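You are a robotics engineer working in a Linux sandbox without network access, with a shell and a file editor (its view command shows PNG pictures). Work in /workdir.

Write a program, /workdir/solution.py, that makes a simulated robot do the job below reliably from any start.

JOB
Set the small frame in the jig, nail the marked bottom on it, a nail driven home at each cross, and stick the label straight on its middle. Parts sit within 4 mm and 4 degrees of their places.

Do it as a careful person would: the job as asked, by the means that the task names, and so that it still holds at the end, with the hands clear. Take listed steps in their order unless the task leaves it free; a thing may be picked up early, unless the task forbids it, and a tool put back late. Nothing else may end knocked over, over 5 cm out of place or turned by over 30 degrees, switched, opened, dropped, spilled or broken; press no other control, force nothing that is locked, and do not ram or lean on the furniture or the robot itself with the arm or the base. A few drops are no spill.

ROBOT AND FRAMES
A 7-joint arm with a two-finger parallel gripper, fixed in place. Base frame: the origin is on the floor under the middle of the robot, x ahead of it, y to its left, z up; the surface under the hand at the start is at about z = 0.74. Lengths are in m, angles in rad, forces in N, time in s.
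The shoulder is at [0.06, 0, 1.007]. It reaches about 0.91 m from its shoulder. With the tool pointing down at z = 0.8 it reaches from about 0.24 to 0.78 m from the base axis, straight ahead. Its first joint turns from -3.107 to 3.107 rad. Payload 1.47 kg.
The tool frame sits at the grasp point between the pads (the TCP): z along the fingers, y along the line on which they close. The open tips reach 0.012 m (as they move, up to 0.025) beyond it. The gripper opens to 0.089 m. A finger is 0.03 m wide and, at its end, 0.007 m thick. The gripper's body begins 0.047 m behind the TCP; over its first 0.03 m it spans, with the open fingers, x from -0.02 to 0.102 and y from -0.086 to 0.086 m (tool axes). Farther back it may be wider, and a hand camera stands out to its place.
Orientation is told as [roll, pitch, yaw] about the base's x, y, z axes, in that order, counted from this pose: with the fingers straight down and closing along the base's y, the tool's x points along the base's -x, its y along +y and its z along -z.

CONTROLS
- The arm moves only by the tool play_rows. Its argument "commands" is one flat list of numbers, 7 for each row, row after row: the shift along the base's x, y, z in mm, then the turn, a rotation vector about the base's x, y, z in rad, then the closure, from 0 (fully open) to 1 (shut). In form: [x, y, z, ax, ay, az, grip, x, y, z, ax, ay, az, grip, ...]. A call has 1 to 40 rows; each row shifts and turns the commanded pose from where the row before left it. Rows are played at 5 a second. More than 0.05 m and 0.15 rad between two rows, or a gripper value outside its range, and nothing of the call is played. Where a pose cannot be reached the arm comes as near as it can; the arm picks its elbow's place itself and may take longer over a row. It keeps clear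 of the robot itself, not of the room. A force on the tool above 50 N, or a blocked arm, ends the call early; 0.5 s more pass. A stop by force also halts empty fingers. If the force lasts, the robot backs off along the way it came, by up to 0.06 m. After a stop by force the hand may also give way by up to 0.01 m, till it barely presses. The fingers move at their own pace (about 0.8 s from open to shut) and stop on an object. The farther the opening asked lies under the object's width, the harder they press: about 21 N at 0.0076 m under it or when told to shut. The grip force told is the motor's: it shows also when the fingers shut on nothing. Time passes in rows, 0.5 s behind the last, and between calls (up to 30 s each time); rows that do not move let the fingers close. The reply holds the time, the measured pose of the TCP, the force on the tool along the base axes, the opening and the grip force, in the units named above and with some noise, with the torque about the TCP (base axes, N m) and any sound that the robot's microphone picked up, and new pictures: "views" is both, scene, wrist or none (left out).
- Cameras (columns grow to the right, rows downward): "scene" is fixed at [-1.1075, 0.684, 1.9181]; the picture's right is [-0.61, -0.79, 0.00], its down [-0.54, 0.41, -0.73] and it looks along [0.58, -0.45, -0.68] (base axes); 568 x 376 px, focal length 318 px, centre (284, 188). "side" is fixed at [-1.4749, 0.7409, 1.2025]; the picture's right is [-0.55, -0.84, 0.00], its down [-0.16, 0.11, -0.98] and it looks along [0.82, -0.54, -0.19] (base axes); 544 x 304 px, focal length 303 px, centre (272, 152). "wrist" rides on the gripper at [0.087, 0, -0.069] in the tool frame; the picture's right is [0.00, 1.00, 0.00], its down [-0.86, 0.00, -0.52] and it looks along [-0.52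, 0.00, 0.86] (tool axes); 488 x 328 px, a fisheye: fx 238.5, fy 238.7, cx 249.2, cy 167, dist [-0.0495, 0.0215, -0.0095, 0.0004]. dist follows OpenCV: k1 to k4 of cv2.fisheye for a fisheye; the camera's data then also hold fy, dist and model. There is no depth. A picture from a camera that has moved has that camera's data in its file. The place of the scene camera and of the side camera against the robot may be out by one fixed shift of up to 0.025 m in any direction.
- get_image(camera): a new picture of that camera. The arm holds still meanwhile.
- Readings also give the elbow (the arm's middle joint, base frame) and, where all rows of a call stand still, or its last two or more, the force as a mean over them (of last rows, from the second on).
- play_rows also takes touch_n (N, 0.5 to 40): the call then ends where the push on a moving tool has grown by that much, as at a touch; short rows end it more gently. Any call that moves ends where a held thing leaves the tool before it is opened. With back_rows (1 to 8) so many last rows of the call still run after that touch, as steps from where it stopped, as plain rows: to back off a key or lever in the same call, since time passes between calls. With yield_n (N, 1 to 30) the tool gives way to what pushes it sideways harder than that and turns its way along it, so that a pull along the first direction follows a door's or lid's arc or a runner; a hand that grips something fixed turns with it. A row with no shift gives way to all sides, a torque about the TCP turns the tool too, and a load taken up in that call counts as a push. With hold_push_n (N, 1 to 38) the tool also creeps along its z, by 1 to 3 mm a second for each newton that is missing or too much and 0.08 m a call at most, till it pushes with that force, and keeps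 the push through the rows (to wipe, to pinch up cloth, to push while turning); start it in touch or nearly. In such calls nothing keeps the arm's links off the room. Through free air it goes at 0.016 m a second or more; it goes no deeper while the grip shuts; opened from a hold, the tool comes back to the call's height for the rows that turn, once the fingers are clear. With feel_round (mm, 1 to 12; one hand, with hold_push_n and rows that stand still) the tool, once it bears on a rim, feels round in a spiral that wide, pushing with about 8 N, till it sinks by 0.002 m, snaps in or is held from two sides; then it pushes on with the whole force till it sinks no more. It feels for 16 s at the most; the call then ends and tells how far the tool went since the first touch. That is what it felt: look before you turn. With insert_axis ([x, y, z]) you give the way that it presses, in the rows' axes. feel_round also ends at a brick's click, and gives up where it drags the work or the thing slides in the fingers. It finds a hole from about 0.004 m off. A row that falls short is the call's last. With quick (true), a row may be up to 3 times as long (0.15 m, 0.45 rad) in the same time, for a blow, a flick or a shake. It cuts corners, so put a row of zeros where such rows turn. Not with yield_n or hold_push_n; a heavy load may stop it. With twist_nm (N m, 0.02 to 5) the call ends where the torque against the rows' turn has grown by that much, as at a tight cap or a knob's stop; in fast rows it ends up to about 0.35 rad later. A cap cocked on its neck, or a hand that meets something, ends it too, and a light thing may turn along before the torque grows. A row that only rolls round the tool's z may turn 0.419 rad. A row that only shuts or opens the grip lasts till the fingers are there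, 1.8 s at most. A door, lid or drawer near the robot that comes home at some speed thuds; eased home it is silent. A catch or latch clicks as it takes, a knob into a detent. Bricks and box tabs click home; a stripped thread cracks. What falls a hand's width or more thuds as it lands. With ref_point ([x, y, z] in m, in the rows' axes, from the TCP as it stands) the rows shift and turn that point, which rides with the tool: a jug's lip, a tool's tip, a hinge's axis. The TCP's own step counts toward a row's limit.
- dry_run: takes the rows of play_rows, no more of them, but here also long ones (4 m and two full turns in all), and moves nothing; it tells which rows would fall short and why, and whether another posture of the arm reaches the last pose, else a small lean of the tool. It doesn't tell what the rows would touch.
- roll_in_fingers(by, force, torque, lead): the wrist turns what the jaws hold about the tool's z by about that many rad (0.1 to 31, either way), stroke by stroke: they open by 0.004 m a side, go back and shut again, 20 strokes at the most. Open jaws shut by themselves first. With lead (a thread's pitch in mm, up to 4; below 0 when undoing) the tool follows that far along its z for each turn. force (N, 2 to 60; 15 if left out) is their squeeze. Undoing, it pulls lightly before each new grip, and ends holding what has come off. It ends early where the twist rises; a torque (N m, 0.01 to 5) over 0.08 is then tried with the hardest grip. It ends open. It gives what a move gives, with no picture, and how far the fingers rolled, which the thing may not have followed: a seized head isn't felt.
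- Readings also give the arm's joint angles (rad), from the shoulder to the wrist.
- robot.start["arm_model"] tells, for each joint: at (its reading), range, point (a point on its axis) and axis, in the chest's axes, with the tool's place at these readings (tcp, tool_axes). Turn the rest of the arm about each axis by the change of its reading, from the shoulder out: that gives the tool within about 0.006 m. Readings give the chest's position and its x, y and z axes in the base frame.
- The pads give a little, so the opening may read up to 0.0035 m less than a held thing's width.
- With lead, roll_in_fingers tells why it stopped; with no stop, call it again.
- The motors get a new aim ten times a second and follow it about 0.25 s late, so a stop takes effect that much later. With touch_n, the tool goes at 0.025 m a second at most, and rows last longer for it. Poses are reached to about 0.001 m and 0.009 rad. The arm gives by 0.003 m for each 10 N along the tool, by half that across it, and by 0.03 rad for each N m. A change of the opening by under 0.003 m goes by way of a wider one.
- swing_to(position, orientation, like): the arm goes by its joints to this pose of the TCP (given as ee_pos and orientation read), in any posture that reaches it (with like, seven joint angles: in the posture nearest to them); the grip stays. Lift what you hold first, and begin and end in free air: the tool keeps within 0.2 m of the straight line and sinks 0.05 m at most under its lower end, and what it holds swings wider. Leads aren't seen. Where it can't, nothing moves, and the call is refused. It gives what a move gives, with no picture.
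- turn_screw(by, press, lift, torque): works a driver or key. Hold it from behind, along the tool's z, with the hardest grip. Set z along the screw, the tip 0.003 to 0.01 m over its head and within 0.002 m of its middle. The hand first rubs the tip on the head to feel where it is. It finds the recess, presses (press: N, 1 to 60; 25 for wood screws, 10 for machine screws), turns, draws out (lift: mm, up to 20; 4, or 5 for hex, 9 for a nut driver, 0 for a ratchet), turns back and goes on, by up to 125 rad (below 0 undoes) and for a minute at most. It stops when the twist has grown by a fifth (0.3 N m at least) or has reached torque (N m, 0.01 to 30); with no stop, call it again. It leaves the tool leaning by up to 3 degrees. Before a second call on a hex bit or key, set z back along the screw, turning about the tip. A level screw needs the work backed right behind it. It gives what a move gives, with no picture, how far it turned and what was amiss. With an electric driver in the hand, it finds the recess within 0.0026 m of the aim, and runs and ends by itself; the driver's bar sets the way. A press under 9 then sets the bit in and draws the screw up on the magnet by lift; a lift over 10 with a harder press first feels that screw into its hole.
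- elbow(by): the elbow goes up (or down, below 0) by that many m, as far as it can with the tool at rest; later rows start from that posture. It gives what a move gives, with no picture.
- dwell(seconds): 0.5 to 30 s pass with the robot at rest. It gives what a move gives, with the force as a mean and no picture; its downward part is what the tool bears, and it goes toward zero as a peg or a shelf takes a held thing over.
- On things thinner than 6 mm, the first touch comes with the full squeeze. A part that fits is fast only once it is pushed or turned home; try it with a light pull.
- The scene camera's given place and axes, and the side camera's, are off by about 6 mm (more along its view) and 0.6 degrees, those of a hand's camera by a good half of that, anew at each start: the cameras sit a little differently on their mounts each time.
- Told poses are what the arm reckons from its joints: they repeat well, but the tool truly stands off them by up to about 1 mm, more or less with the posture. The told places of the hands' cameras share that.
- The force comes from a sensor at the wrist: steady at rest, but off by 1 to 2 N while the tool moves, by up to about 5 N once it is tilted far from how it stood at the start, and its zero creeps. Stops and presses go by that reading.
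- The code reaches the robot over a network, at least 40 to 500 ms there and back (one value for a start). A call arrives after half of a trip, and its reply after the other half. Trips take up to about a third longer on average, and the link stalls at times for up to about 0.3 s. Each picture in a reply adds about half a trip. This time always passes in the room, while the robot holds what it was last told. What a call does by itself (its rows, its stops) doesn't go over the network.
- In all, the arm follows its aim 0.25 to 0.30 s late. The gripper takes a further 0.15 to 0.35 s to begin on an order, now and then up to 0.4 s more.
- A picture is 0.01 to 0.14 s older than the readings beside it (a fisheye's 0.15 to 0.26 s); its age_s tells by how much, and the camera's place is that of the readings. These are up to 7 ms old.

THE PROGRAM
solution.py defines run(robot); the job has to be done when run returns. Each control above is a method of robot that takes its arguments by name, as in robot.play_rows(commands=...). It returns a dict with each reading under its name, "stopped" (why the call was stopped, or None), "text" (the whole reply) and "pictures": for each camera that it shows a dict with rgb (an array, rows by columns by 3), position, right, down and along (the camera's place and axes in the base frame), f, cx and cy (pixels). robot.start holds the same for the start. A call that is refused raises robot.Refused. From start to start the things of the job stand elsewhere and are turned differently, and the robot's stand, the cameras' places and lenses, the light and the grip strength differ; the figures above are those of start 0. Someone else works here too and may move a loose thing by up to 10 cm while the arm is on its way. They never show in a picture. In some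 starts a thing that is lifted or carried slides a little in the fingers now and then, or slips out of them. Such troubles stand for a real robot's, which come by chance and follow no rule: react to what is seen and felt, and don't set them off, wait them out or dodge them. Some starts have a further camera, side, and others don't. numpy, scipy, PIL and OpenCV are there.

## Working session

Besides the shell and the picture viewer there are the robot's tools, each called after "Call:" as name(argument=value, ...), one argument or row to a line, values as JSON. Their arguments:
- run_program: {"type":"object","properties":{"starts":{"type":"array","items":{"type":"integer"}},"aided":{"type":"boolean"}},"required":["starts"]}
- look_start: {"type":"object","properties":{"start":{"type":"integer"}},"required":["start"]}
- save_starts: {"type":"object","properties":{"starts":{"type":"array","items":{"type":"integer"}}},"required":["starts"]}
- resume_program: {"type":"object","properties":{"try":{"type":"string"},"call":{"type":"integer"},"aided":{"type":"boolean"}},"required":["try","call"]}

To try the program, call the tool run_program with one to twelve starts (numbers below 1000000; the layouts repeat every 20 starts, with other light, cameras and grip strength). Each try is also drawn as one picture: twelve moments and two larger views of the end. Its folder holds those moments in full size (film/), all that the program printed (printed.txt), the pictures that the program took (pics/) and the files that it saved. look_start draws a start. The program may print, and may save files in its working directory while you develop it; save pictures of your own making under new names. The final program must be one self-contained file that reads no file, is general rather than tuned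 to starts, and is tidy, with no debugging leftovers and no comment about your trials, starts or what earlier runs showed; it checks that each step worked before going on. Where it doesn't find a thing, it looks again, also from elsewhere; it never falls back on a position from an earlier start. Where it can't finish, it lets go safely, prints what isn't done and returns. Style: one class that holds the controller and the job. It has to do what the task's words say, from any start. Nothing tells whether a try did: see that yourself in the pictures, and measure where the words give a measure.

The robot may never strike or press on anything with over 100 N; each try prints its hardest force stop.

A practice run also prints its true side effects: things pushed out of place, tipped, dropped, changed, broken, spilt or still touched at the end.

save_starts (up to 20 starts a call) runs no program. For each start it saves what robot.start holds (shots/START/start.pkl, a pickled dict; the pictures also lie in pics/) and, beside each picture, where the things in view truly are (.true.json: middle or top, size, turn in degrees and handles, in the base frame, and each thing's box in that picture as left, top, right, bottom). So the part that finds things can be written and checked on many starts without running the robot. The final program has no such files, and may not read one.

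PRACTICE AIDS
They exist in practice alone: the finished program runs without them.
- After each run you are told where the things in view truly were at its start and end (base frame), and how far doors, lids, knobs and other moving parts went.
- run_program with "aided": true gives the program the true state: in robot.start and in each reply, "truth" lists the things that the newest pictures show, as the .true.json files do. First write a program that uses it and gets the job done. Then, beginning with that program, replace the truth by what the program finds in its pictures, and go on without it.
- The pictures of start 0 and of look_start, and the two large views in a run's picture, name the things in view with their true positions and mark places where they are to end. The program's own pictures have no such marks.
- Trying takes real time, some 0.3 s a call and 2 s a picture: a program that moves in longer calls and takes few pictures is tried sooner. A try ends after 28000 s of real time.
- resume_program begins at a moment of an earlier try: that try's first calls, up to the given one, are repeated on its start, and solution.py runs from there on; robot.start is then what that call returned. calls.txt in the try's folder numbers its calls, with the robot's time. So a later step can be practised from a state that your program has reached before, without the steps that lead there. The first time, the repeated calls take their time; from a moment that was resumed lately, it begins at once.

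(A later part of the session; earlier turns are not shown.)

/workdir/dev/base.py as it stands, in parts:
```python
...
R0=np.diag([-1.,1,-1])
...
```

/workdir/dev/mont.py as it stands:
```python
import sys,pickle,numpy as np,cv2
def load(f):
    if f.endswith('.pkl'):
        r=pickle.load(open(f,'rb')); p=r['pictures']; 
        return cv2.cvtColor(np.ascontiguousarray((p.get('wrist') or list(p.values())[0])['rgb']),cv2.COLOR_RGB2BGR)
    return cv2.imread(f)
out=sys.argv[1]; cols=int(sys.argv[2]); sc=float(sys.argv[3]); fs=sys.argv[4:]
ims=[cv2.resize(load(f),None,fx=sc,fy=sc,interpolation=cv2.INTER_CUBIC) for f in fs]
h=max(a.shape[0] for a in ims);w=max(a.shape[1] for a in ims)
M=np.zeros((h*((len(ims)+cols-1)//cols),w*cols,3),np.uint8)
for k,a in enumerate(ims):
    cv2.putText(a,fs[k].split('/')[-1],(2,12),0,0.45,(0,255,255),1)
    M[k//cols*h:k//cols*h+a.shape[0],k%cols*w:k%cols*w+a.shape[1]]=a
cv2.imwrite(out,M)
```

```bash
cd /workdir; D=runs/003_start0; head -14 $D/printed.txt | cut -c1-200; python3 dev/mont.py /tmp/a.png 4 1 $D/v*.pkl
```

```text
time_s: 4.1
ee_pos: [0.3539, 0.5242, 1.0512]
orientation: [0.0, 0.203, -2.358]
force: [-0.3, -0.1, 0.5]
moment: [0.01, -0.03, 0.0]
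gripper_width: 0.0888
finger_force: 0.1
joint angles: [1.051, 0.265, 0.035, 1.52, -0.075, 1.162, 0.323]
elbow: [0.1219, 0.1121, 1.276]
chest position: [0.0, -0.0, 1.0069]
chest axes: [[1.0, 0.0, 0.0], [0.0, 1.0, 0.0], [0.0, 0.0, 1.0]]
v00 t 6.2 p [0.3683, 0.5379, 1.0617] o [0.0, 0.203, -2.356] F [0.1, 0.2, 0.0] M [-0.02, 0.01, 0.01] w 0.0888 0.0 q [1.044, 0.34, 0.033, 1.388, -0.072, 1.22, 0.307] | None {'mean force': [0.0, 0.01, 0.
v01 t 9.5 p [0.3069, 0.4769, 0.939] o [0.002, 0.45, -2.358] F [0.0, 0.2, 0.1] M [-0.04, -0.01, -0.01] w 0.0888 0.2 q [1.075, 0.019, 0.042, 2.264, -0.335, 0.452, 0.606] | None {'mean force': [-0.01, 0.
v02 t 13.6 p [0.3153, 0.5112, 0.9385] o [-0.001, 0.203, -1.159] F [-0.2, 0.1, 0.1] M [-0.02, -0.02, 0.01] w 0.0888 0.0 q [0.908, 0.278, 0.162, 1.815, 0.147, 0.935, -1.002] | None {'mean force': [-0.16
```

View /tmp/a.png

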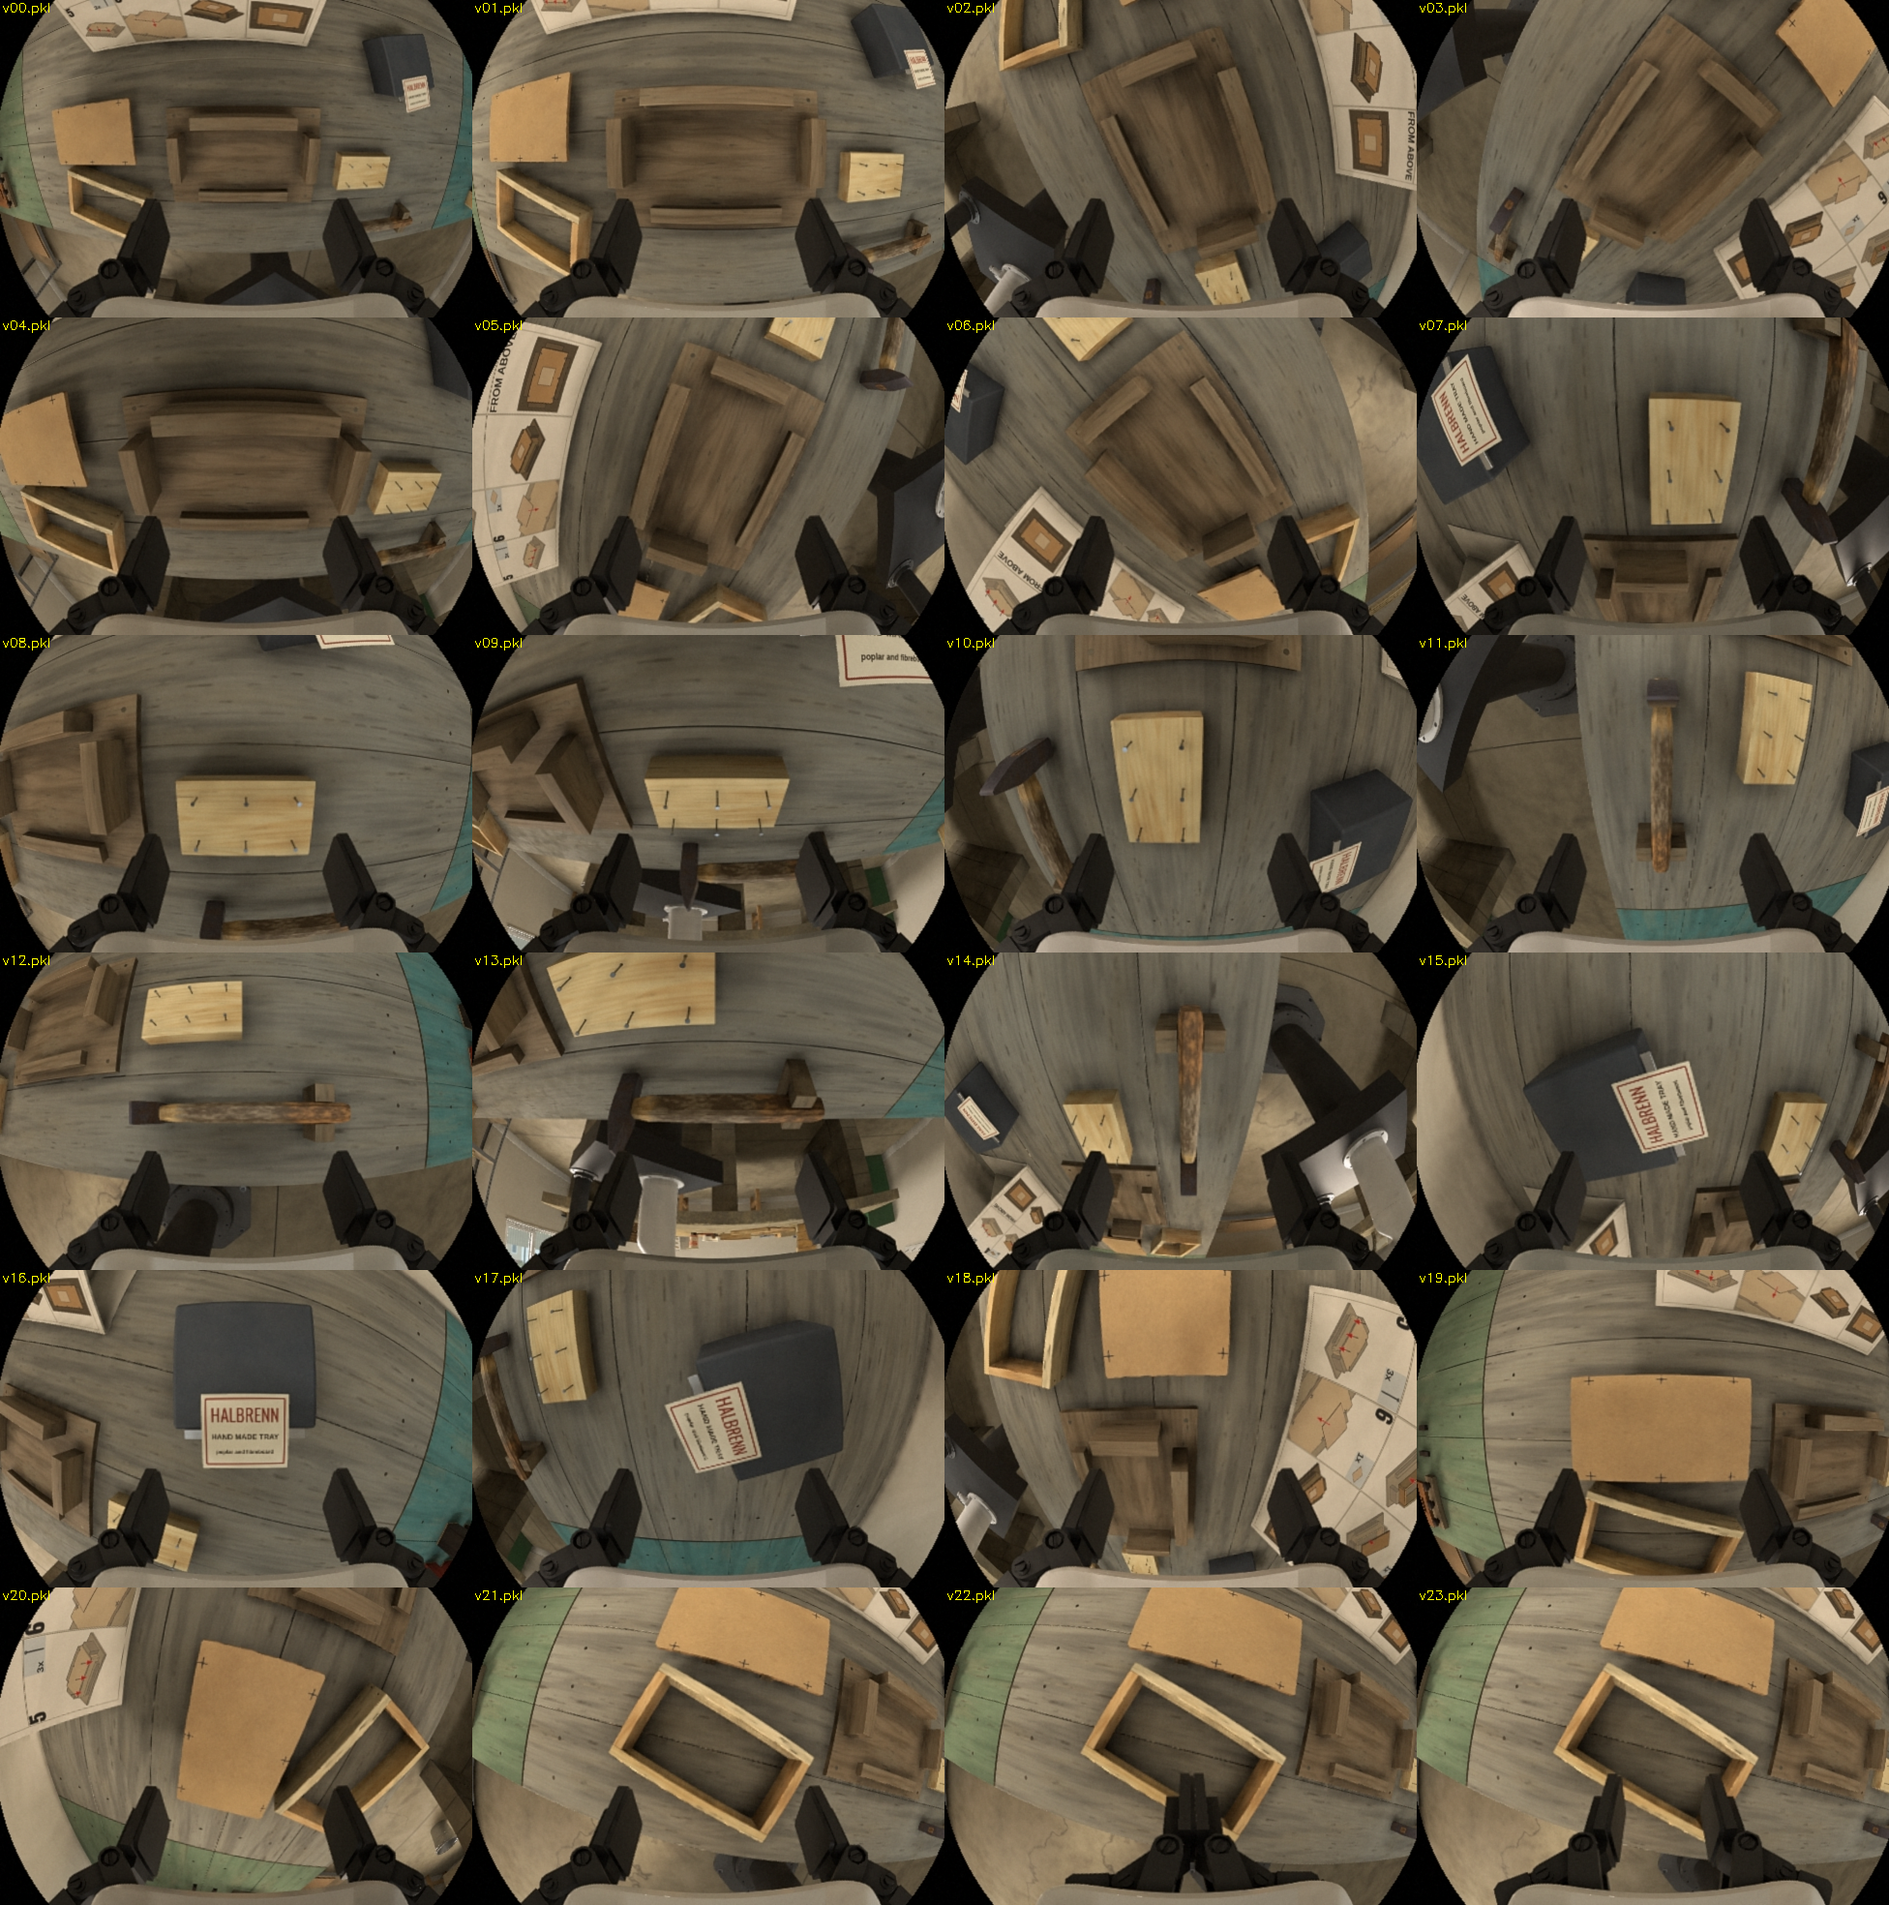

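```bash
cd /workdir; cat > dev/vis.py <<'EOF'
import numpy as np, cv2, pickle
from scipy.spatial.transform import Rotation as Rot
from scipy.optimize import least_squares
np.set_printoptions(precision=4,suppress=True,linewidth=160)
class View:
    def __init__(s,pic,cal=None):
        s.pic=pic; s.rgb=pic['rgb']; A=np.array([pic['right'],pic['down'],pic['along']]).T
        U,_,Vt=np.linalg.svd(A); s.R0=U@Vt; s.p0=np.array(pic['position'],float)
        s.k=np.array(pic['dist']) if 'dist' in pic else None
        s.set(np.zeros(6) if cal is None else cal)
    def set(s,cal):
        pic=s.pic
        s.p=s.p0+s.R0@cal[:3]; s.R=s.R0@Rot.from_rotvec(cal[3:6]).as_matrix()
        s.f=np.array([pic['f'],pic.get('fy',pic['f'])]); s.c=np.array([pic['cx'],pic['cy']])-0.5
        if len(cal)>6: s.f=s.f*(1+cal[6]); s.c=s.c+cal[7:9]*100
        if len(cal)>9: s.k=np.array(pic['dist'])+[cal[9],0,0,0]
        return s
    def proj(s,P):
        X=(np.asarray(P)-s.p)@s.R
        if s.k is None: return X[...,:2]/X[...,2:]*s.f+s.c
        r=np.hypot(X[...,0],X[...,1])+1e-12; t=np.arctan2(r,X[...,2]); t=np.minimum(t,1.5); t2=t*t
        d=t*(1+t2*(s.k[0]+t2*(s.k[1]+t2*(s.k[2]+t2*s.k[3]))))
        return X[...,:2]*(d/r)[...,None]*s.f+s.c
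    def ray(s,px):
        m=(np.asarray(px,float)-s.c)/s.f
        if s.k is None:
            X=np.concatenate([m,np.ones_like(m[...,:1])],-1); X/=np.linalg.norm(X,axis=-1,keepdims=True)
        else:
            d=np.linalg.norm(m,axis=-1)+1e-12; t=d.copy()
            for _ in range(8):
                t2=t*t; t=d/(1+t2*(s.k[0]+t2*(s.k[1]+t2*(s.k[2]+t2*s.k[3]))))
            X=np.concatenate([m*(np.sin(t)/d)[...,None],np.cos(t)[...,None]],-1)
        return X@s.R.T
    def hit(s,px,z):
        d=s.ray(px); return s.p+d*((z-s.p[2])/d[...,2])[...,None]
    def sample(s,P,img=None,interp=cv2.INTER_CUBIC):
        px=s.proj(P).astype(np.float32)
        return cv2.remap(s.rgb if img is None else img,px[...,0],px[...,1],interp)
    def mask(s):
        h,w=s.rgb.shape[:2]; m=np.zeros((h,w),np.uint8)
        cv2.circle(m,(int(s.c[0]),int(s.c[1])),236,255,-1)
        m[:3]=0; m[:,:3]=0; m[:,-3:]=0
        cv2.fillPoly(m,[np.array([[30,h],[85,255],[135,190],[175,190],[192,240],[175,290],[320,290],[318,240],[332,190],[375,190],[420,255],[475,h]])],0)
        return m
def grid(O,u,v,ur,vr,res):
    a=np.arange(ur[0],ur[1],res); b=np.arange(vr[1],vr[0],-res)
    return O+a[None,:,None]*u+b[:,None,None]*v
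def load(f,cal=None):
    r=pickle.load(open(f,'rb')); V=View(r['pictures']['wrist'],cal); V.state=r.get('state'); return V
def matches(views,O,u,v,ur,vr,z,search,res=0.001,half=10):
    G=grid(np.array([O[0],O[1],z]),u,v,ur,vr,res); ims=[];ms=[]
    for V in views:
        g=cv2.cvtColor(V.rgb,cv2.COLOR_RGB2GRAY).astype(np.float32); g=np.log(g+10)
        o=V.sample(G,g); m=V.sample(G,V.mask(),cv2.INTER_NEAREST)>0
        d=G-V.p; dist=np.linalg.norm(d,axis=-1); m&=(dist*dist/(V.p[2]-z)/238<0.0026)
        o=cv2.GaussianBlur(o,(0,0),1.0)-cv2.GaussianBlur(o,(0,0),5)
        m=cv2.erode(m.astype(np.uint8),np.ones((2*half+5,)*2,np.uint8),borderValue=0,borderType=cv2.BORDER_CONSTANT)
        k=half+search+1; m[:k]=0;m[-k:]=0;m[:,:k]=0;m[:,-k:]=0
        ims.append(o); ms.append(m)
    out=[]
    for i,V in enumerate(views):
        pts=cv2.goodFeaturesToTrack(ims[i],300,0.001,12,mask=ms[i],blockSize=9)
        if pts is None: continue
        for x,y in pts[:,0].astype(int):
            T=ims[i][y-half:y+half+1,x-half:x+half+1]
            for j in range(i+1,len(views)):
                if not ms[j][y,x]: continue
                k=half+search
                C=cv2.matchTemplate(ims[j][y-k:y+k+1,x-k:x+k+1],T,cv2.TM_CCOEFF_NORMED)
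                _,c,_,(a,b)=cv2.minMaxLoc(C)
                if c<0.75 or min(a,b)==0 or max(a,b)==2*search: continue
                g=np.array([C[b,a+1]-C[b,a-1],C[b+1,a]-C[b-1,a]])/2
                hxy=(C[b+1,a+1]+C[b-1,a-1]-C[b+1,a-1]-C[b-1,a+1])/4
                H=-np.array([[C[b,a+1]+C[b,a-1]-2*c,hxy],[hxy,C[b+1,a]+C[b-1,a]-2*c]])
                if np.linalg.eigvalsh(H)[0]<0.02: continue
                d=np.linalg.solve(H,g)+[a-search,b-search]
                out.append([i,j,*V.proj(G[y,x]),*views[j].proj(G[y,x]+res*(d[0]*u-d[1]*v))])
    return np.array(out)
def calibrate(views,M,x0,scale,intr=False):
    I=M[:,0].astype(int); J=M[:,1].astype(int)
    def f(x):
        A=np.zeros((len(M),3));Bb=A.copy()
        for k,V in enumerate(views):
            V.set(x[1:]); A[I==k]=V.hit(M[I==k,2:4],x[0]); Bb[J==k]=V.hit(M[J==k,4:6],x[0])
        return ((A-Bb)[:,:2]*1000).ravel()
    r=least_squares(f,x0,loss='cauchy',f_scale=scale,x_scale=0.001)
    e=np.linalg.norm(f(r.x).reshape(-1,2),axis=1)
    return r.x,e
EOF
cat > dev/t2.py <<'EOF'
from vis import *
import glob,time
views=[load(f) for f in sorted(glob.glob('/workdir/runs/003_start0/v*.pkl'))[:22]]
a=np.radians(-45); u=np.array([np.cos(a),np.sin(a),0]); v=np.array([-np.sin(a),np.cos(a),0]); O=np.array([0.154,0.748,0])
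x=np.r_[0.74,np.zeros(6)]
for search,sc in [(12,2),(4,0.7),(3,0.4)]:
    t=time.time()
    M=matches(views,O,u,v,(-0.25,0.9),(-0.32,0.25),x[0],search)
    x,e=calibrate(views,M,x,sc); print(len(M),x,np.percentile(e,[25,50,75]),time.time()-t)
x6=x.copy()
x,e=calibrate(views,M,np.r_[x,0,0,0,0],0.4); print(x,np.percentile(e,[25,50,75]))
np.save('/workdir/dev/cal0.npy',x6)
for sub in [range(0,7),range(7,15),range(15,22),[0,2,5],[1,3,6],[0,3,6,4]]:
    k=np.isin(M[:,0],sub)&np.isin(M[:,1],sub)
    x,e=calibrate(views,M[k],x6,0.4); print(list(sub),k.sum(),x*1000,np.percentile(e,[25,50,75]))
EOF
cd dev; python3 t2.py
```

```text
2177 [ 0.7395 -0.003   0.0017 -0.0035  0.0014 -0.0022 -0.0012] [0.5318 0.9577 3.387 ] 2.817718029022217
1700 [ 0.7392 -0.0031  0.0013 -0.0036  0.0002 -0.0021 -0.0012] [0.4104 0.6963 1.1287] 4.828815221786499
1601 [ 0.7392 -0.0031  0.0013 -0.0036  0.0002 -0.0019 -0.0011] [0.3901 0.6693 1.0192] 4.4988813400268555
[ 0.7393 -0.003   0.0015 -0.0034 -0.0017  0.0049 -0.0005 -0.0008  0.0159  0.005  -0.    ] [0.3715 0.6414 0.9801]
[0, 1, 2, 3, 4, 5, 6] 247 [739.6854  -3.0935   1.2958  -4.0252  -0.5631  -1.5549  -4.4715] [0.2956 0.4944 0.8483]
[7, 8, 9, 10, 11, 12, 13, 14] 416 [738.9023  -3.0543   0.9078  -3.5511  -0.6507  -2.0754   0.1043] [0.4454 0.6494 0.959 ]
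[15, 16, 17, 18, 19, 20, 21] 102 [739.8564  -2.1418   1.9784  -3.3254   2.0645  -5.0199  -0.2632] [0.3738 0.5642 1.0237]
[0, 2, 5] 20 [637.8326  -2.8424 -32.7266  90.4604  -0.9806  -2.2308  -6.6069] [0.2882 0.5567 0.8837]
[1, 3, 6] 43 [759.5692   0.0619   0.7683 181.9532   6.5978 -15.169   20.1567] [0.0985 0.2518 0.3586]
[0, 3, 6, 4] 69 [740.6293  -3.1898   2.0067  -4.9074   0.1837  -0.994   -6.1483] [0.3215 0.487  0.8856]
```

```bash
cd /workdir/dev; cat > t3.py <<'EOF'
from vis import *
import glob,time
x6=np.load('cal0.npy')
views=[load(f,x6[1:]) for f in sorted(glob.glob('/workdir/runs/003_start0/v*.pkl'))[:22]]
a=np.radians(-45); u=np.array([np.cos(a),np.sin(a),0]); v=np.array([-np.sin(a),np.cos(a),0]); O=np.array([0.154,0.748,0])
M=matches(views,O,u,v,(-0.25,0.9),(-0.32,0.25),x6[0],3)
I=M[:,0].astype(int); J=M[:,1].astype(int); n=len(views)
for ni in (6,10):
  def f(x):
    A=np.zeros((len(M),3));Bb=A.copy(); D=x[1+ni:].reshape(n,6)
    for k,V in enumerate(views):
        V.set(x[1:1+ni]); V.p=V.p+D[k,:3]; V.R=Rot.from_rotvec(D[k,3:]).as_matrix()@V.R
        A[I==k]=V.hit(M[I==k,2:4],x[0]); Bb[J==k]=V.hit(M[J==k,4:6],x[0])
    return np.r_[((A-Bb)[:,:2]*1000).ravel(),(D*[1,1,1,.3,.3,.3]).ravel()*500]
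  r=least_squares(f,np.r_[x6,np.zeros(ni-6+n*6)],loss='soft_l1',f_scale=0.3,x_scale=0.001,max_nfev=15)
  e=np.linalg.norm(f(r.x)[:2*len(M)].reshape(-1,2),axis=1); print(r.x[:1+ni]*1000,np.percentile(e,[25,50,75]))
  D=r.x[1+ni:].reshape(n,6)*1000
  print(np.std(D,axis=0))
  if ni==6: print(np.round(D,2))
# camera told pose in the told tool frame
R0=np.diag([-1.,1,-1])
for V in views[:8]:
    R=Rot.from_euler('xyz',V.state['orientation']).as_matrix()@R0
    print(R.T@(V.p0-V.state['ee_pos']),R.T@V.R0[:,2],R.T@V.R0[:,0],V.pic['age_s'])
EOF
python3 t3.py
```

```text
[739.9418  -2.5876   1.7223  -3.582    1.1908  -2.815   -0.7678] [0.2432 0.4393 0.7358]
[0.5746 0.4692 0.294  1.3009 1.8708 0.7081]
[[ 1.33 -1.07  0.02  0.78  1.45  0.12]
 [ 1.05 -0.21  0.28 -0.18  1.04  0.39]
 [ 0.29 -0.98  0.17  1.39 -1.98 -0.35]
 [ 0.16 -0.06 -0.12 -1.89 -3.08  0.08]
 [ 0.67 -0.18  0.18 -0.16  0.05  0.29]
 [ 0.39  0.13 -0.32 -0.74 -1.41 -0.34]
 [ 0.25  0.12  0.21 -1.37 -2.42 -0.49]
 [-0.49  0.44  0.38 -1.72 -3.94 -0.06]
 [ 0.16  0.44  0.11 -1.23  0.72 -0.88]
 [-0.43  0.45 -0.1  -2.92  0.01 -0.74]
 [-0.41  0.44 -0.25 -3.07 -2.73  0.12]
 [-0.38  0.45 -0.43 -2.14 -3.08  0.8 ]
 [ 0.05  0.27 -0.03  0.25 -1.37  0.23]
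 [-1.    0.64 -0.48 -0.43 -2.99  1.1 ]
 [-0.14  0.51 -0.   -0.72 -1.57  0.45]
 [-0.71 -0.19 -0.09  0.79 -2.45  0.64]
 [-0.08 -0.27 -0.14 -0.24  0.72 -1.31]
 [ 0.09 -0.52  0.79  1.53  0.82 -1.91]
 [-0.73 -0.04  0.15 -2.24 -6.04  0.01]
 [-0.58 -0.18  0.38 -0.97 -3.34  0.07]
 [ 0.25 -0.16 -0.3   0.29 -1.55  0.4 ]
 [ 0.64 -0.68 -0.21  0.91 -0.4   0.96]]
[739.9971  -2.5069   1.5807  -4.7245  -1.0136   2.538   -0.4328   4.3231  11.8675   3.75    -1.9886] [0.235  0.4297 0.7266]
[0.5524 0.3677 0.2883 1.3005 1.7427 0.5014]
[ 0.0865 -0.0001 -0.0688] [-0.5169 -0.003   0.8561] [-0.0014  1.      0.0027] 0.217
[ 0.0861 -0.0002 -0.069 ] [-0.5161 -0.0034  0.8565] [-0.0008  1.      0.0035] 0.22
[ 0.0869 -0.0001 -0.069 ] [-0.5157 -0.0013  0.8568] [-0.0013  1.      0.0008] 0.239
[ 0.0872  0.0001 -0.0687] [-0.5159  0.0017  0.8567] [ 0.0001  1.     -0.0019] 0.234
[ 0.0866 -0.0002 -0.0687] [-0.5173 -0.0028  0.8558] [-0.0006  1.      0.0029] 0.215
[ 0.0864 -0.     -0.0687] [-0.5185 -0.0015  0.8551] [0.0005 1.     0.0021] 0.23
[ 0.0865  0.0002 -0.0688] [-0.5192  0.0012  0.8547] [-0.0001  1.     -0.0015] 0.242
[ 0.0864  0.0003 -0.0684] [-0.5189 -0.0014  0.8548] [-0.0009  1.      0.0011] 0.212
```

```bash
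cd /workdir/dev; cat > ortho.py <<'EOF'
from vis import *
def ortho(V,O,u,v,ur,vr,res,step=0.01,gain=1.0,tag=''):
    G=grid(O,u,v,ur,vr,res); im=np.clip(V.sample(G)[...,::-1]*gain,0,255).astype(np.uint8).copy()
    for k in range(int(np.ceil(ur[0]/step)),int(ur[1]/step)+1):
        x=int(round((k*step-ur[0])/res))
        cv2.line(im,(x,0),(x,6),(0,255,255),1)
        if k%2==0: cv2.putText(im,f'{k*step*1000:.0f}',(x-10,18),0,0.33,(0,255,255),1)
        for j in range(int(np.ceil(vr[0]/step)),int(vr[1]/step)+1):
            y=int(round((vr[1]-j*step)/res))
            if 0<=y<im.shape[0] and 0<=x<im.shape[1]: im[y,x]=(255,255,0)
    for j in range(int(np.ceil(vr[0]/step)),int(vr[1]/step)+1):
        y=int(round((vr[1]-j*step)/res)); cv2.line(im,(0,y),(6,y),(0,255,255),1)
        if j%2==0: cv2.putText(im,f'{j*step*1000:.0f}',(8,y+4),0,0.33,(0,255,255),1)
    cv2.putText(im,tag,(40,im.shape[0]-8),0,0.5,(0,255,0),1)
    return im
def tile(ims,cols):
    h=max(a.shape[0] for a in ims);w=max(a.shape[1] for a in ims)
    M=np.zeros((h*((len(ims)+cols-1)//cols),w*cols,3),np.uint8)
    for k,a in enumerate(ims): M[k//cols*h:k//cols*h+a.shape[0],k%cols*w:k%cols*w+a.shape[1]]=a
    return M
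EOF
cat > t4.py <<'EOF'
from ortho import *
import glob
x6=np.load('cal0.npy')
views=[load(f,x6[1:]) for f in sorted(glob.glob('/workdir/runs/003_start0/v*.pkl'))]
a=np.radians(-45); u=np.array([np.cos(a),np.sin(a),0]); v=np.array([-np.sin(a),np.cos(a),0]); O=np.array([0.154,0.748,0])
Z=np.array([0,0,1.])
ims=[]
for k,z in [(1,0.75),(2,0.75),(1,0.81),(2,0.81),(4,0.77),(5,0.77)]:
    ims.append(ortho(views[k],O+Z*z,u,v,(0.12,0.48),(-0.18,0.08),0.0005,gain=1.6,tag=f'v{k} z{z}'))
cv2.imwrite('/tmp/a.png',tile(ims,2))
EOF
python3 t4.py
```

```text
(no output)
```

View /tmp/a.png

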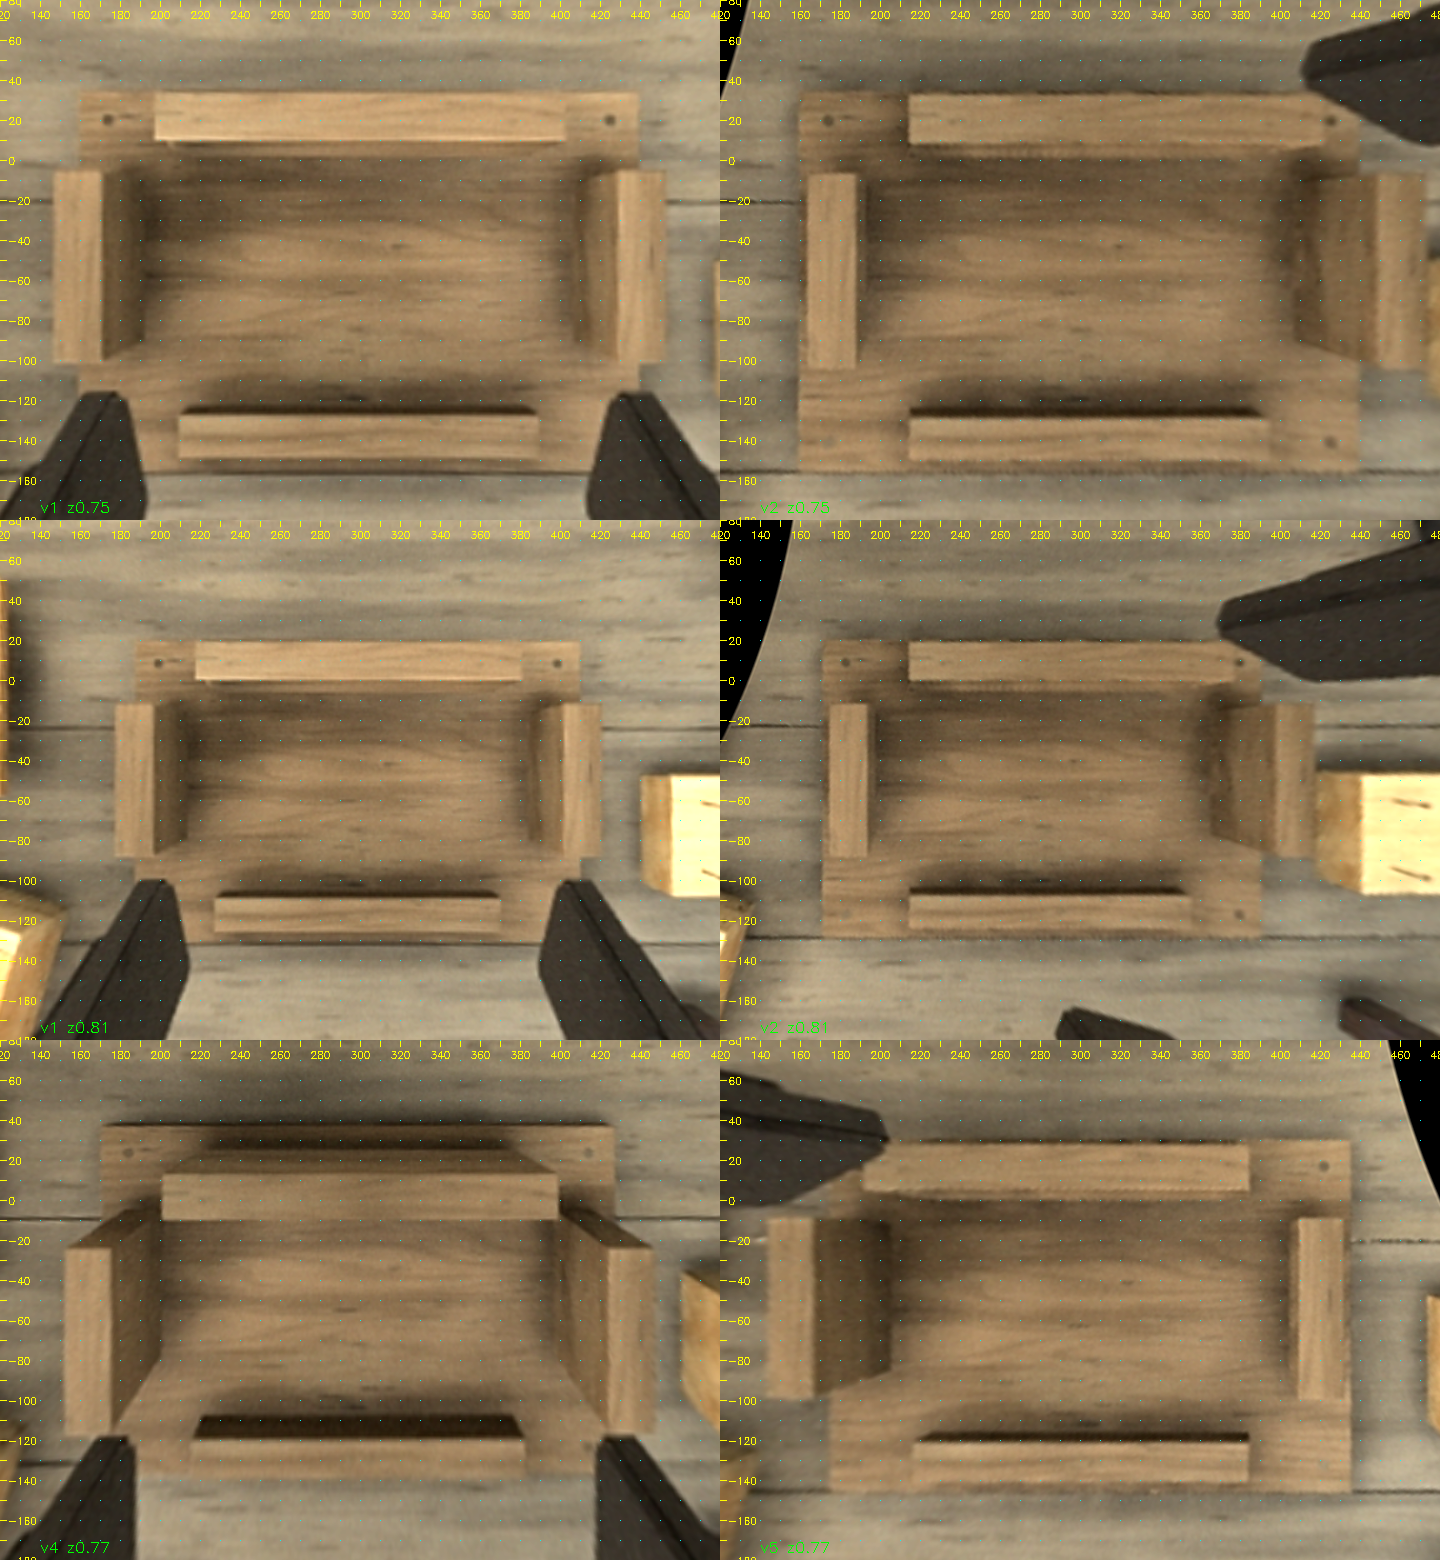

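```bash
cd /workdir/dev; cat > edges.py <<'EOF'
from ortho import *
from scipy.ndimage import map_coordinates
def rz(a): return Rot.from_euler('z',a).as_matrix()
def box_edges(boxes,counts=None,step=0.004,foot=True):
    """boxes: (x0,x1,y0,y1,z0,z1)"""
    P=[];T=[];C=[];k=0
    for b in boxes:
        b=np.array(b).reshape(3,2)
        for ax in range(3):
            o=[i for i in range(3) if i!=ax]
            for i in range(2):
                for j in range(2):
                    L=b[ax,1]-b[ax,0]
                    n=counts[k] if counts is not None else int(abs(L)/step); k+=1; C.append(n)
                    if ax<2 and j==0 and not foot: continue
                    p=np.zeros((n,3)); p[:,ax]=b[ax,0]+L*(np.arange(n)+0.5)/max(n,1); p[:,o[0]]=b[o[0],i]; p[:,o[1]]=b[o[1],j]
                    P.append(p); T.append(np.tile(np.eye(3)[ax],(n,1)))
    return np.vstack(P),np.vstack(T),C
def visible(P,eye,boxes):
    d=eye-P; d[np.abs(d)<1e-9]=1e-9; vis=np.ones(len(P),bool)
    for b in boxes:
        b=np.array(b).reshape(3,2); t0=(b[:,0]+2e-4-P)/d; t1=(b[:,1]-2e-4-P)/d
        vis&=~(np.maximum(np.minimum(t0,t1).max(1),0)<np.maximum(t0,t1).min(1))
    return vis
def find_edges(V,P,T,reach):
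    if not hasattr(V,'lg'): V.lg=cv2.GaussianBlur(np.log(V.rgb.astype(np.float32)+12),(0,0),0.6); V.m=V.mask()
    a=V.proj(P); t=V.proj(P+T*0.001)-a; L=np.linalg.norm(t,axis=1); t/=L[:,None]+1e-9; n=t[:,::-1]*[1,-1]
    s=np.arange(-reach-0.5,reach+0.51,0.25)
    prof=0
    for off in (-1,0,1):
        q=(a[:,None]+n[:,None]*s[None,:,None]+t[:,None]*off).astype(np.float32)
        prof=prof+cv2.remap(V.lg,q[...,0],q[...,1],cv2.INTER_CUBIC)/3
    g=np.linalg.norm(prof[:,4:]-prof[:,:-4],axis=2); s=s[2:-2]
    k=np.argmax(g*np.exp(-(s/reach)**2*0.5),axis=1); ii=np.arange(len(k))
    ok=(k>0)&(k<len(s)-1)&(cv2.remap(V.m,q[...,0],q[...,1],cv2.INTER_NEAREST).min(1)>0)&(L>0.25)
    k=np.clip(k,1,len(s)-2); g0,g1,g2=g[ii,k-1],g[ii,k],g[ii,k+1]
    d=s[k]+0.25*np.clip(0.5*(g0-g2)/np.minimum(g0+g2-2*g1,-1e-6),-1,1)
    return a+n*d[:,None],n,np.where(ok,g1,0)
def fit(views,model,x0,reaches=(4,3,2,1.5),foot=True,gmin=0.06,step=0.003):
    """model(x)->(boxes,R,t)"""
    x=np.array(x0,float); counts=box_edges(model(x)[0],step=step)[2]
    for reach in reaches:
        boxes,R,t=model(x); P,T,_=box_edges(boxes,counts,foot=foot); obs=[]
        for V in views:
            idx=np.flatnonzero(visible(P,(V.p-t)@R,boxes))
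            q,n,g=find_edges(V,P[idx]@R.T+t,T[idx]@R.T,reach); k=g>gmin
            obs.append((idx[k],q[k],n[k],np.minimum(g[k],0.25)/0.25))
        def f(x):
            boxes,R,t=model(x); P=box_edges(boxes,counts,foot=foot)[0]@R.T+t
            return np.concatenate([((V.proj(P[i])-q)*n).sum(1)*w for V,(i,q,n,w) in zip(views,obs)]+[(x-x0)*20])
        r=least_squares(f,x,loss='cauchy',f_scale=0.3,x_scale=0.001,max_nfev=20); x=r.x
    return x,np.median(np.abs(r.fun))
def draw(V,boxes,R,t,sc=3,im=None,col=(0,255,0)):
    if im is None: im=cv2.resize(V.rgb[...,::-1],None,fx=sc,fy=sc,interpolation=cv2.INTER_CUBIC); im=np.clip(im*1.4,0,255).astype(np.uint8)
    P,T,_=box_edges(boxes,step=0.002); k=visible(P,(V.p-t)@R,boxes)
    for x,y in (V.proj(P[k]@R.T+t)+0.5)*sc-0.5:
        if 0<x<im.shape[1]-1 and 0<y<im.shape[0]-1: im[int(round(y)),int(round(x))]=col
    return im
EOF
cat > t5.py <<'EOF'
from edges import *
import glob
x6=np.load('cal0.npy')
views=[load(f,x6[1:]) for f in sorted(glob.glob('/workdir/runs/003_start0/v*.pkl'))]
a=np.radians(-45); u=np.array([np.cos(a),np.sin(a),0]); v=np.array([-np.sin(a),np.cos(a),0]); O=np.array([0.154,0.748,0])
def jig(x):
    cu,cv,yaw,A,Bq,zb,iu,iv,th,zt,zl,lf,e0,e1,zf,ivn=x
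    return [(-A,A,-Bq,Bq,0.74,zb),(-lf,lf,iv,iv+th,zb,zf),(-lf,lf,-ivn-th,-ivn,zb,zl),(iu,iu+th,e0,e1,zb,zt),(-iu-th,-iu,e0,e1,zb,zt)],rz(a+yaw),O+cu*u+cv*v
x,e=fit(views[:9],jig,[0.2995,-0.06,0,0.14,0.095,0.75,0.1075,0.0625,0.02,0.80,0.765,0.085,-0.03,0.05,0.80,0.0625]); print('jig',x*1000,e); xj=x
def blk(x): return [(-x[3],x[3],-x[4],x[4],0.74,x[5])],rz(a+x[2]),O+x[0]*u+x[1]*v
xb,e=fit(views[7:13],blk,[0.545,-0.085,0,0.055,0.035,0.775],reaches=(12,8,4,3,2)); print('block',xb*1000,e)
def brd(x): return [(-x[3],x[3],-x[4],x[4],x[5]-0.006,x[5])],rz(a+x[2]),O+x[0]*u+x[1]*v
x,e=fit(views[:3]+views[18:22],brd,[0,0,0,0.105,0.06,0.791]); print('board',x*1000,e)
def frm(x):
    A,Bq,z,th=x[3:]
    return [(-A,A,Bq-th,Bq,0.74,z),(-A,A,-Bq,-Bq+th,0.74,z),(A-th,A,-Bq+th,Bq-th,0.74,z),(-A,-A+th,-Bq+th,Bq-th,0.74,z)],rz(a+x[2]),O+x[0]*u+x[1]*v
x,e=fit(views[:3]+views[18:22],frm,[-0.006,-0.164,np.radians(-17),0.105,0.06,0.786,0.012]); print('frame',x*1000,e)
cv2.imwrite('/tmp/a.png',tile([draw(views[4],*jig(xj),sc=2),draw(views[6],*jig(xj),sc=2),draw(views[8],*blk(xb),sc=2),draw(views[21],*frm(x),sc=2)],2))
EOF
python3 t5.py
```

```text
jig [299.1743 -61.8335  -0.0949 139.7909  95.1025 751.412  106.4438  63.4693  19.9729 801.1474 766.0396  84.8045 -27.8414  51.2425 800.8857  60.758 ] 0.19890991861828106
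block [544.1778 -85.2922  -0.0141  60.1391  35.2838 768.9995] 0.15396744019781963
board [ -0.4072  -0.048   -0.8077 104.6758  60.4465 790.4467] 0.2027534559057082
frame [  -6.4075 -164.3769 -296.6082  105.6394   61.0419  785.0452   12.1941] 0.18488749296286514
```

View /tmp/a.png

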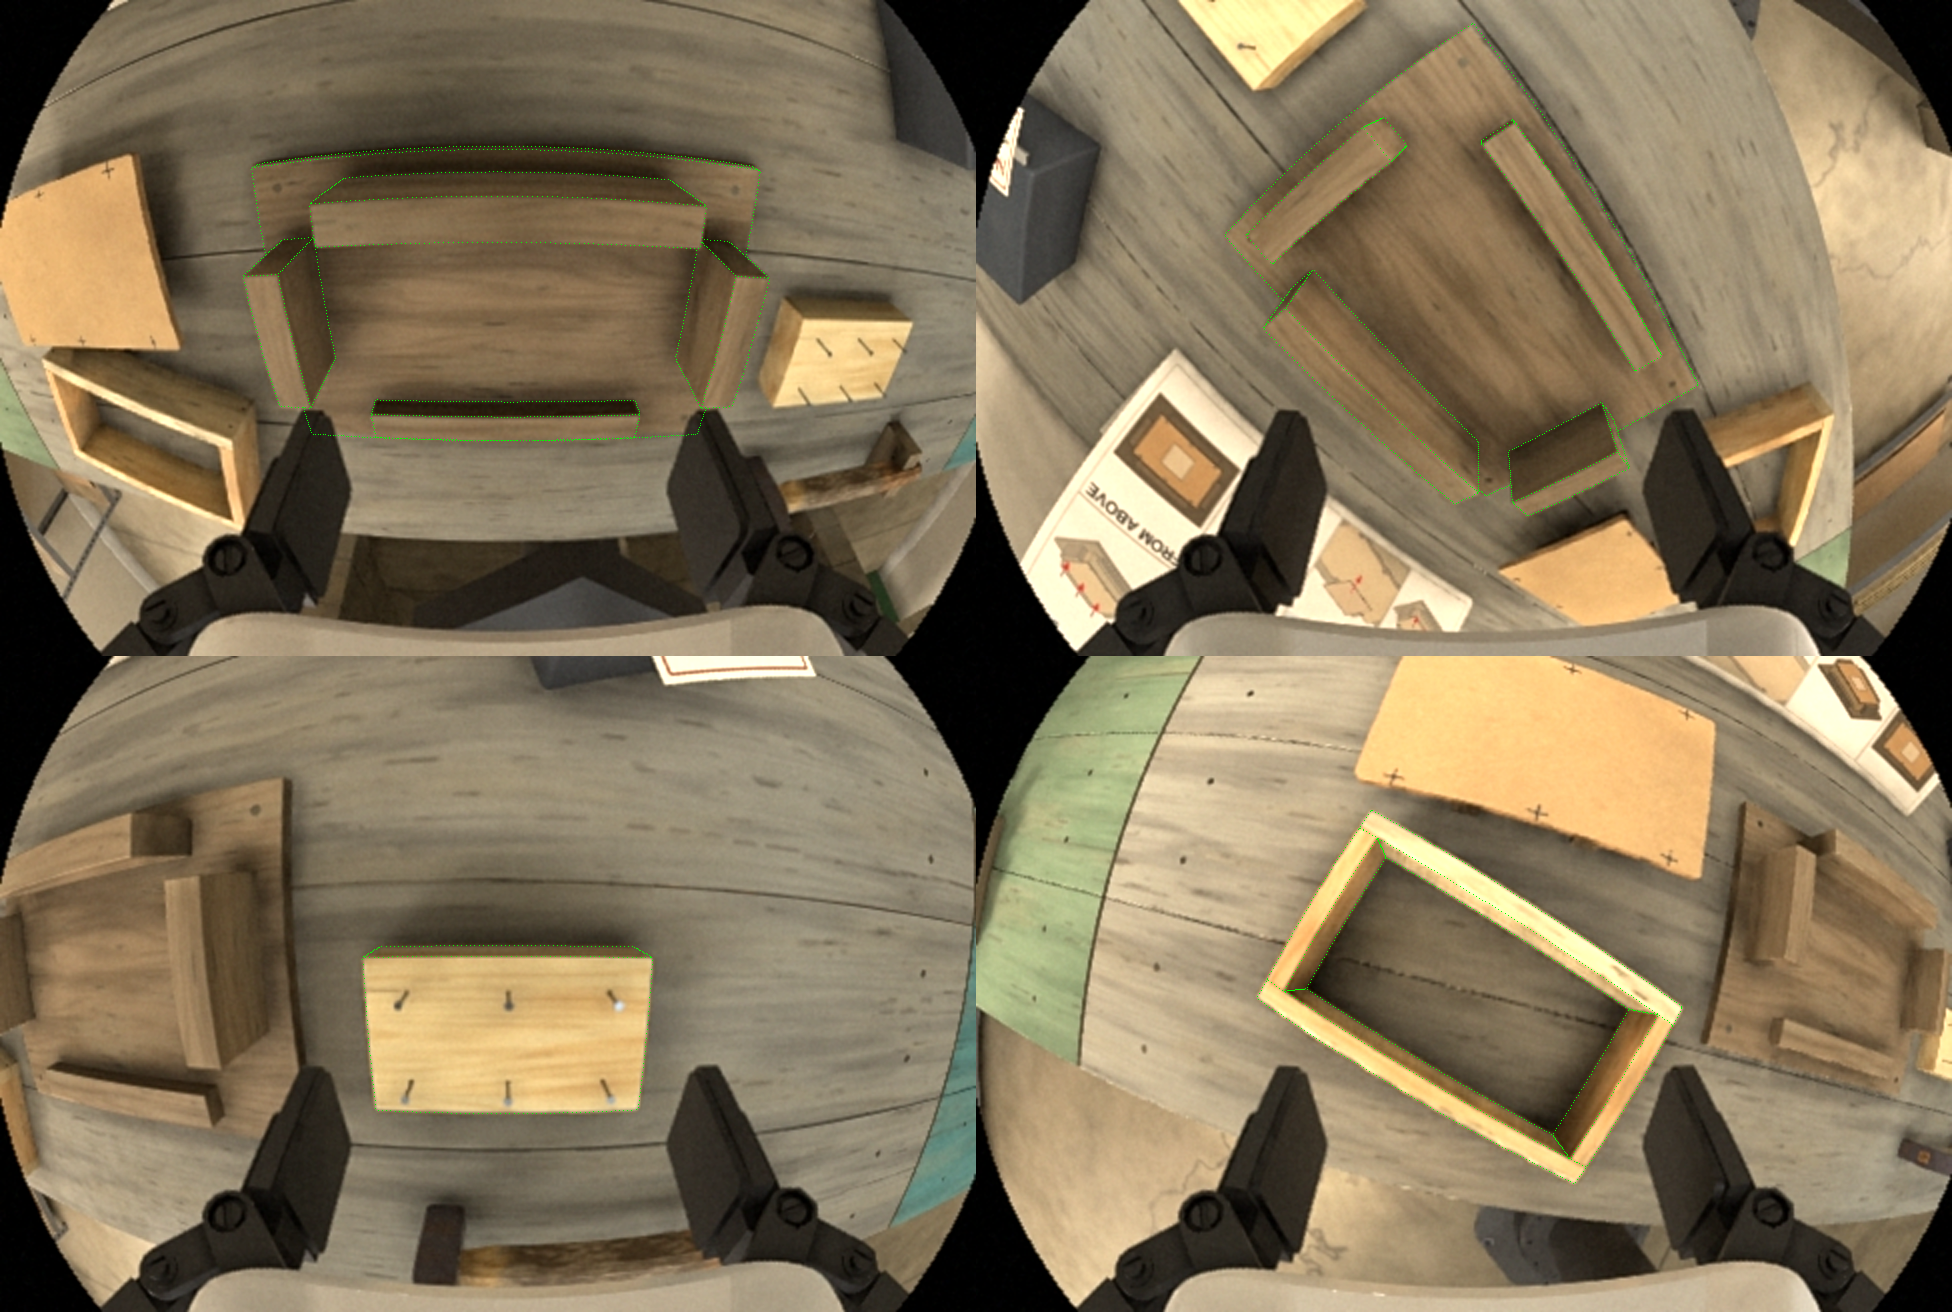

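```bash
cd /workdir/dev; cat > t6.py <<'EOF'
from edges import *
import glob
x6=np.load('cal0.npy')
views=[load(f,x6[1:]) for f in sorted(glob.glob('/workdir/runs/003_start0/v*.pkl'))]
old={n:load(f'/workdir/runs/002_start0/{n}.pkl',x6[1:]) for n in ['bottom','bottom2','label','label2','hammer','hammer2']}
a=np.radians(-45); u=np.array([np.cos(a),np.sin(a),0]); v=np.array([-np.sin(a),np.cos(a),0]); O=np.array([0.154,0.748,0]); Z=np.array([0,0,1.])
B=O+0.5442*u-0.0853*v
ims=[ortho(views[8],B+Z*0.769,u,v,(-0.07,0.07),(-0.045,0.045),0.00025,tag='block top'),
 ortho(views[9],B+0.021*v,u,Z,(-0.07,0.07),(0.73,0.82),0.00025,tag='nails side'),
 ortho(views[19],O+Z*0.7905,u,v,(-0.12,0.12),(-0.075,0.075),0.0004,tag='board')]
H=O+0.608*u-0.209*v
ims+=[ortho(views[13],H,u,Z,(-0.13,0.13),(0.72,0.86),0.0004,gain=1.8,tag='hammer side'),ortho(views[12],H+Z*0.79,u,v,(-0.13,0.13),(-0.05,0.05),0.0004,gain=1.8,tag='hammer top'),
ortho(old['hammer'],H,u,Z,(-0.13,0.13),(0.72,0.86),0.0004,gain=1.8,tag='hammer side')]
L=np.array([0.655,0.373,0]); al=np.radians(-27); ul=rz(al)[:,0]; vl=rz(al)[:,1]
ims+=[ortho(views[16],L+Z*0.815,ul,vl,(-0.08,0.08),(-0.04,0.12),0.0004,gain=1.3,tag='label'),ortho(views[15],L+Z*0.815,ul,vl,(-0.08,0.08),(-0.04,0.12),0.0004,gain=1.3,tag='label'),
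ortho(old['bottom2'],O+Z*0.785,u,v,(-0.12,0.12),(-0.10,0.05),0.0004,gain=1.8,tag='bearers')]
cv2.imwrite('/tmp/a.png',tile(ims,3))
EOF
python3 t6.py
```

```text
(no output)
```

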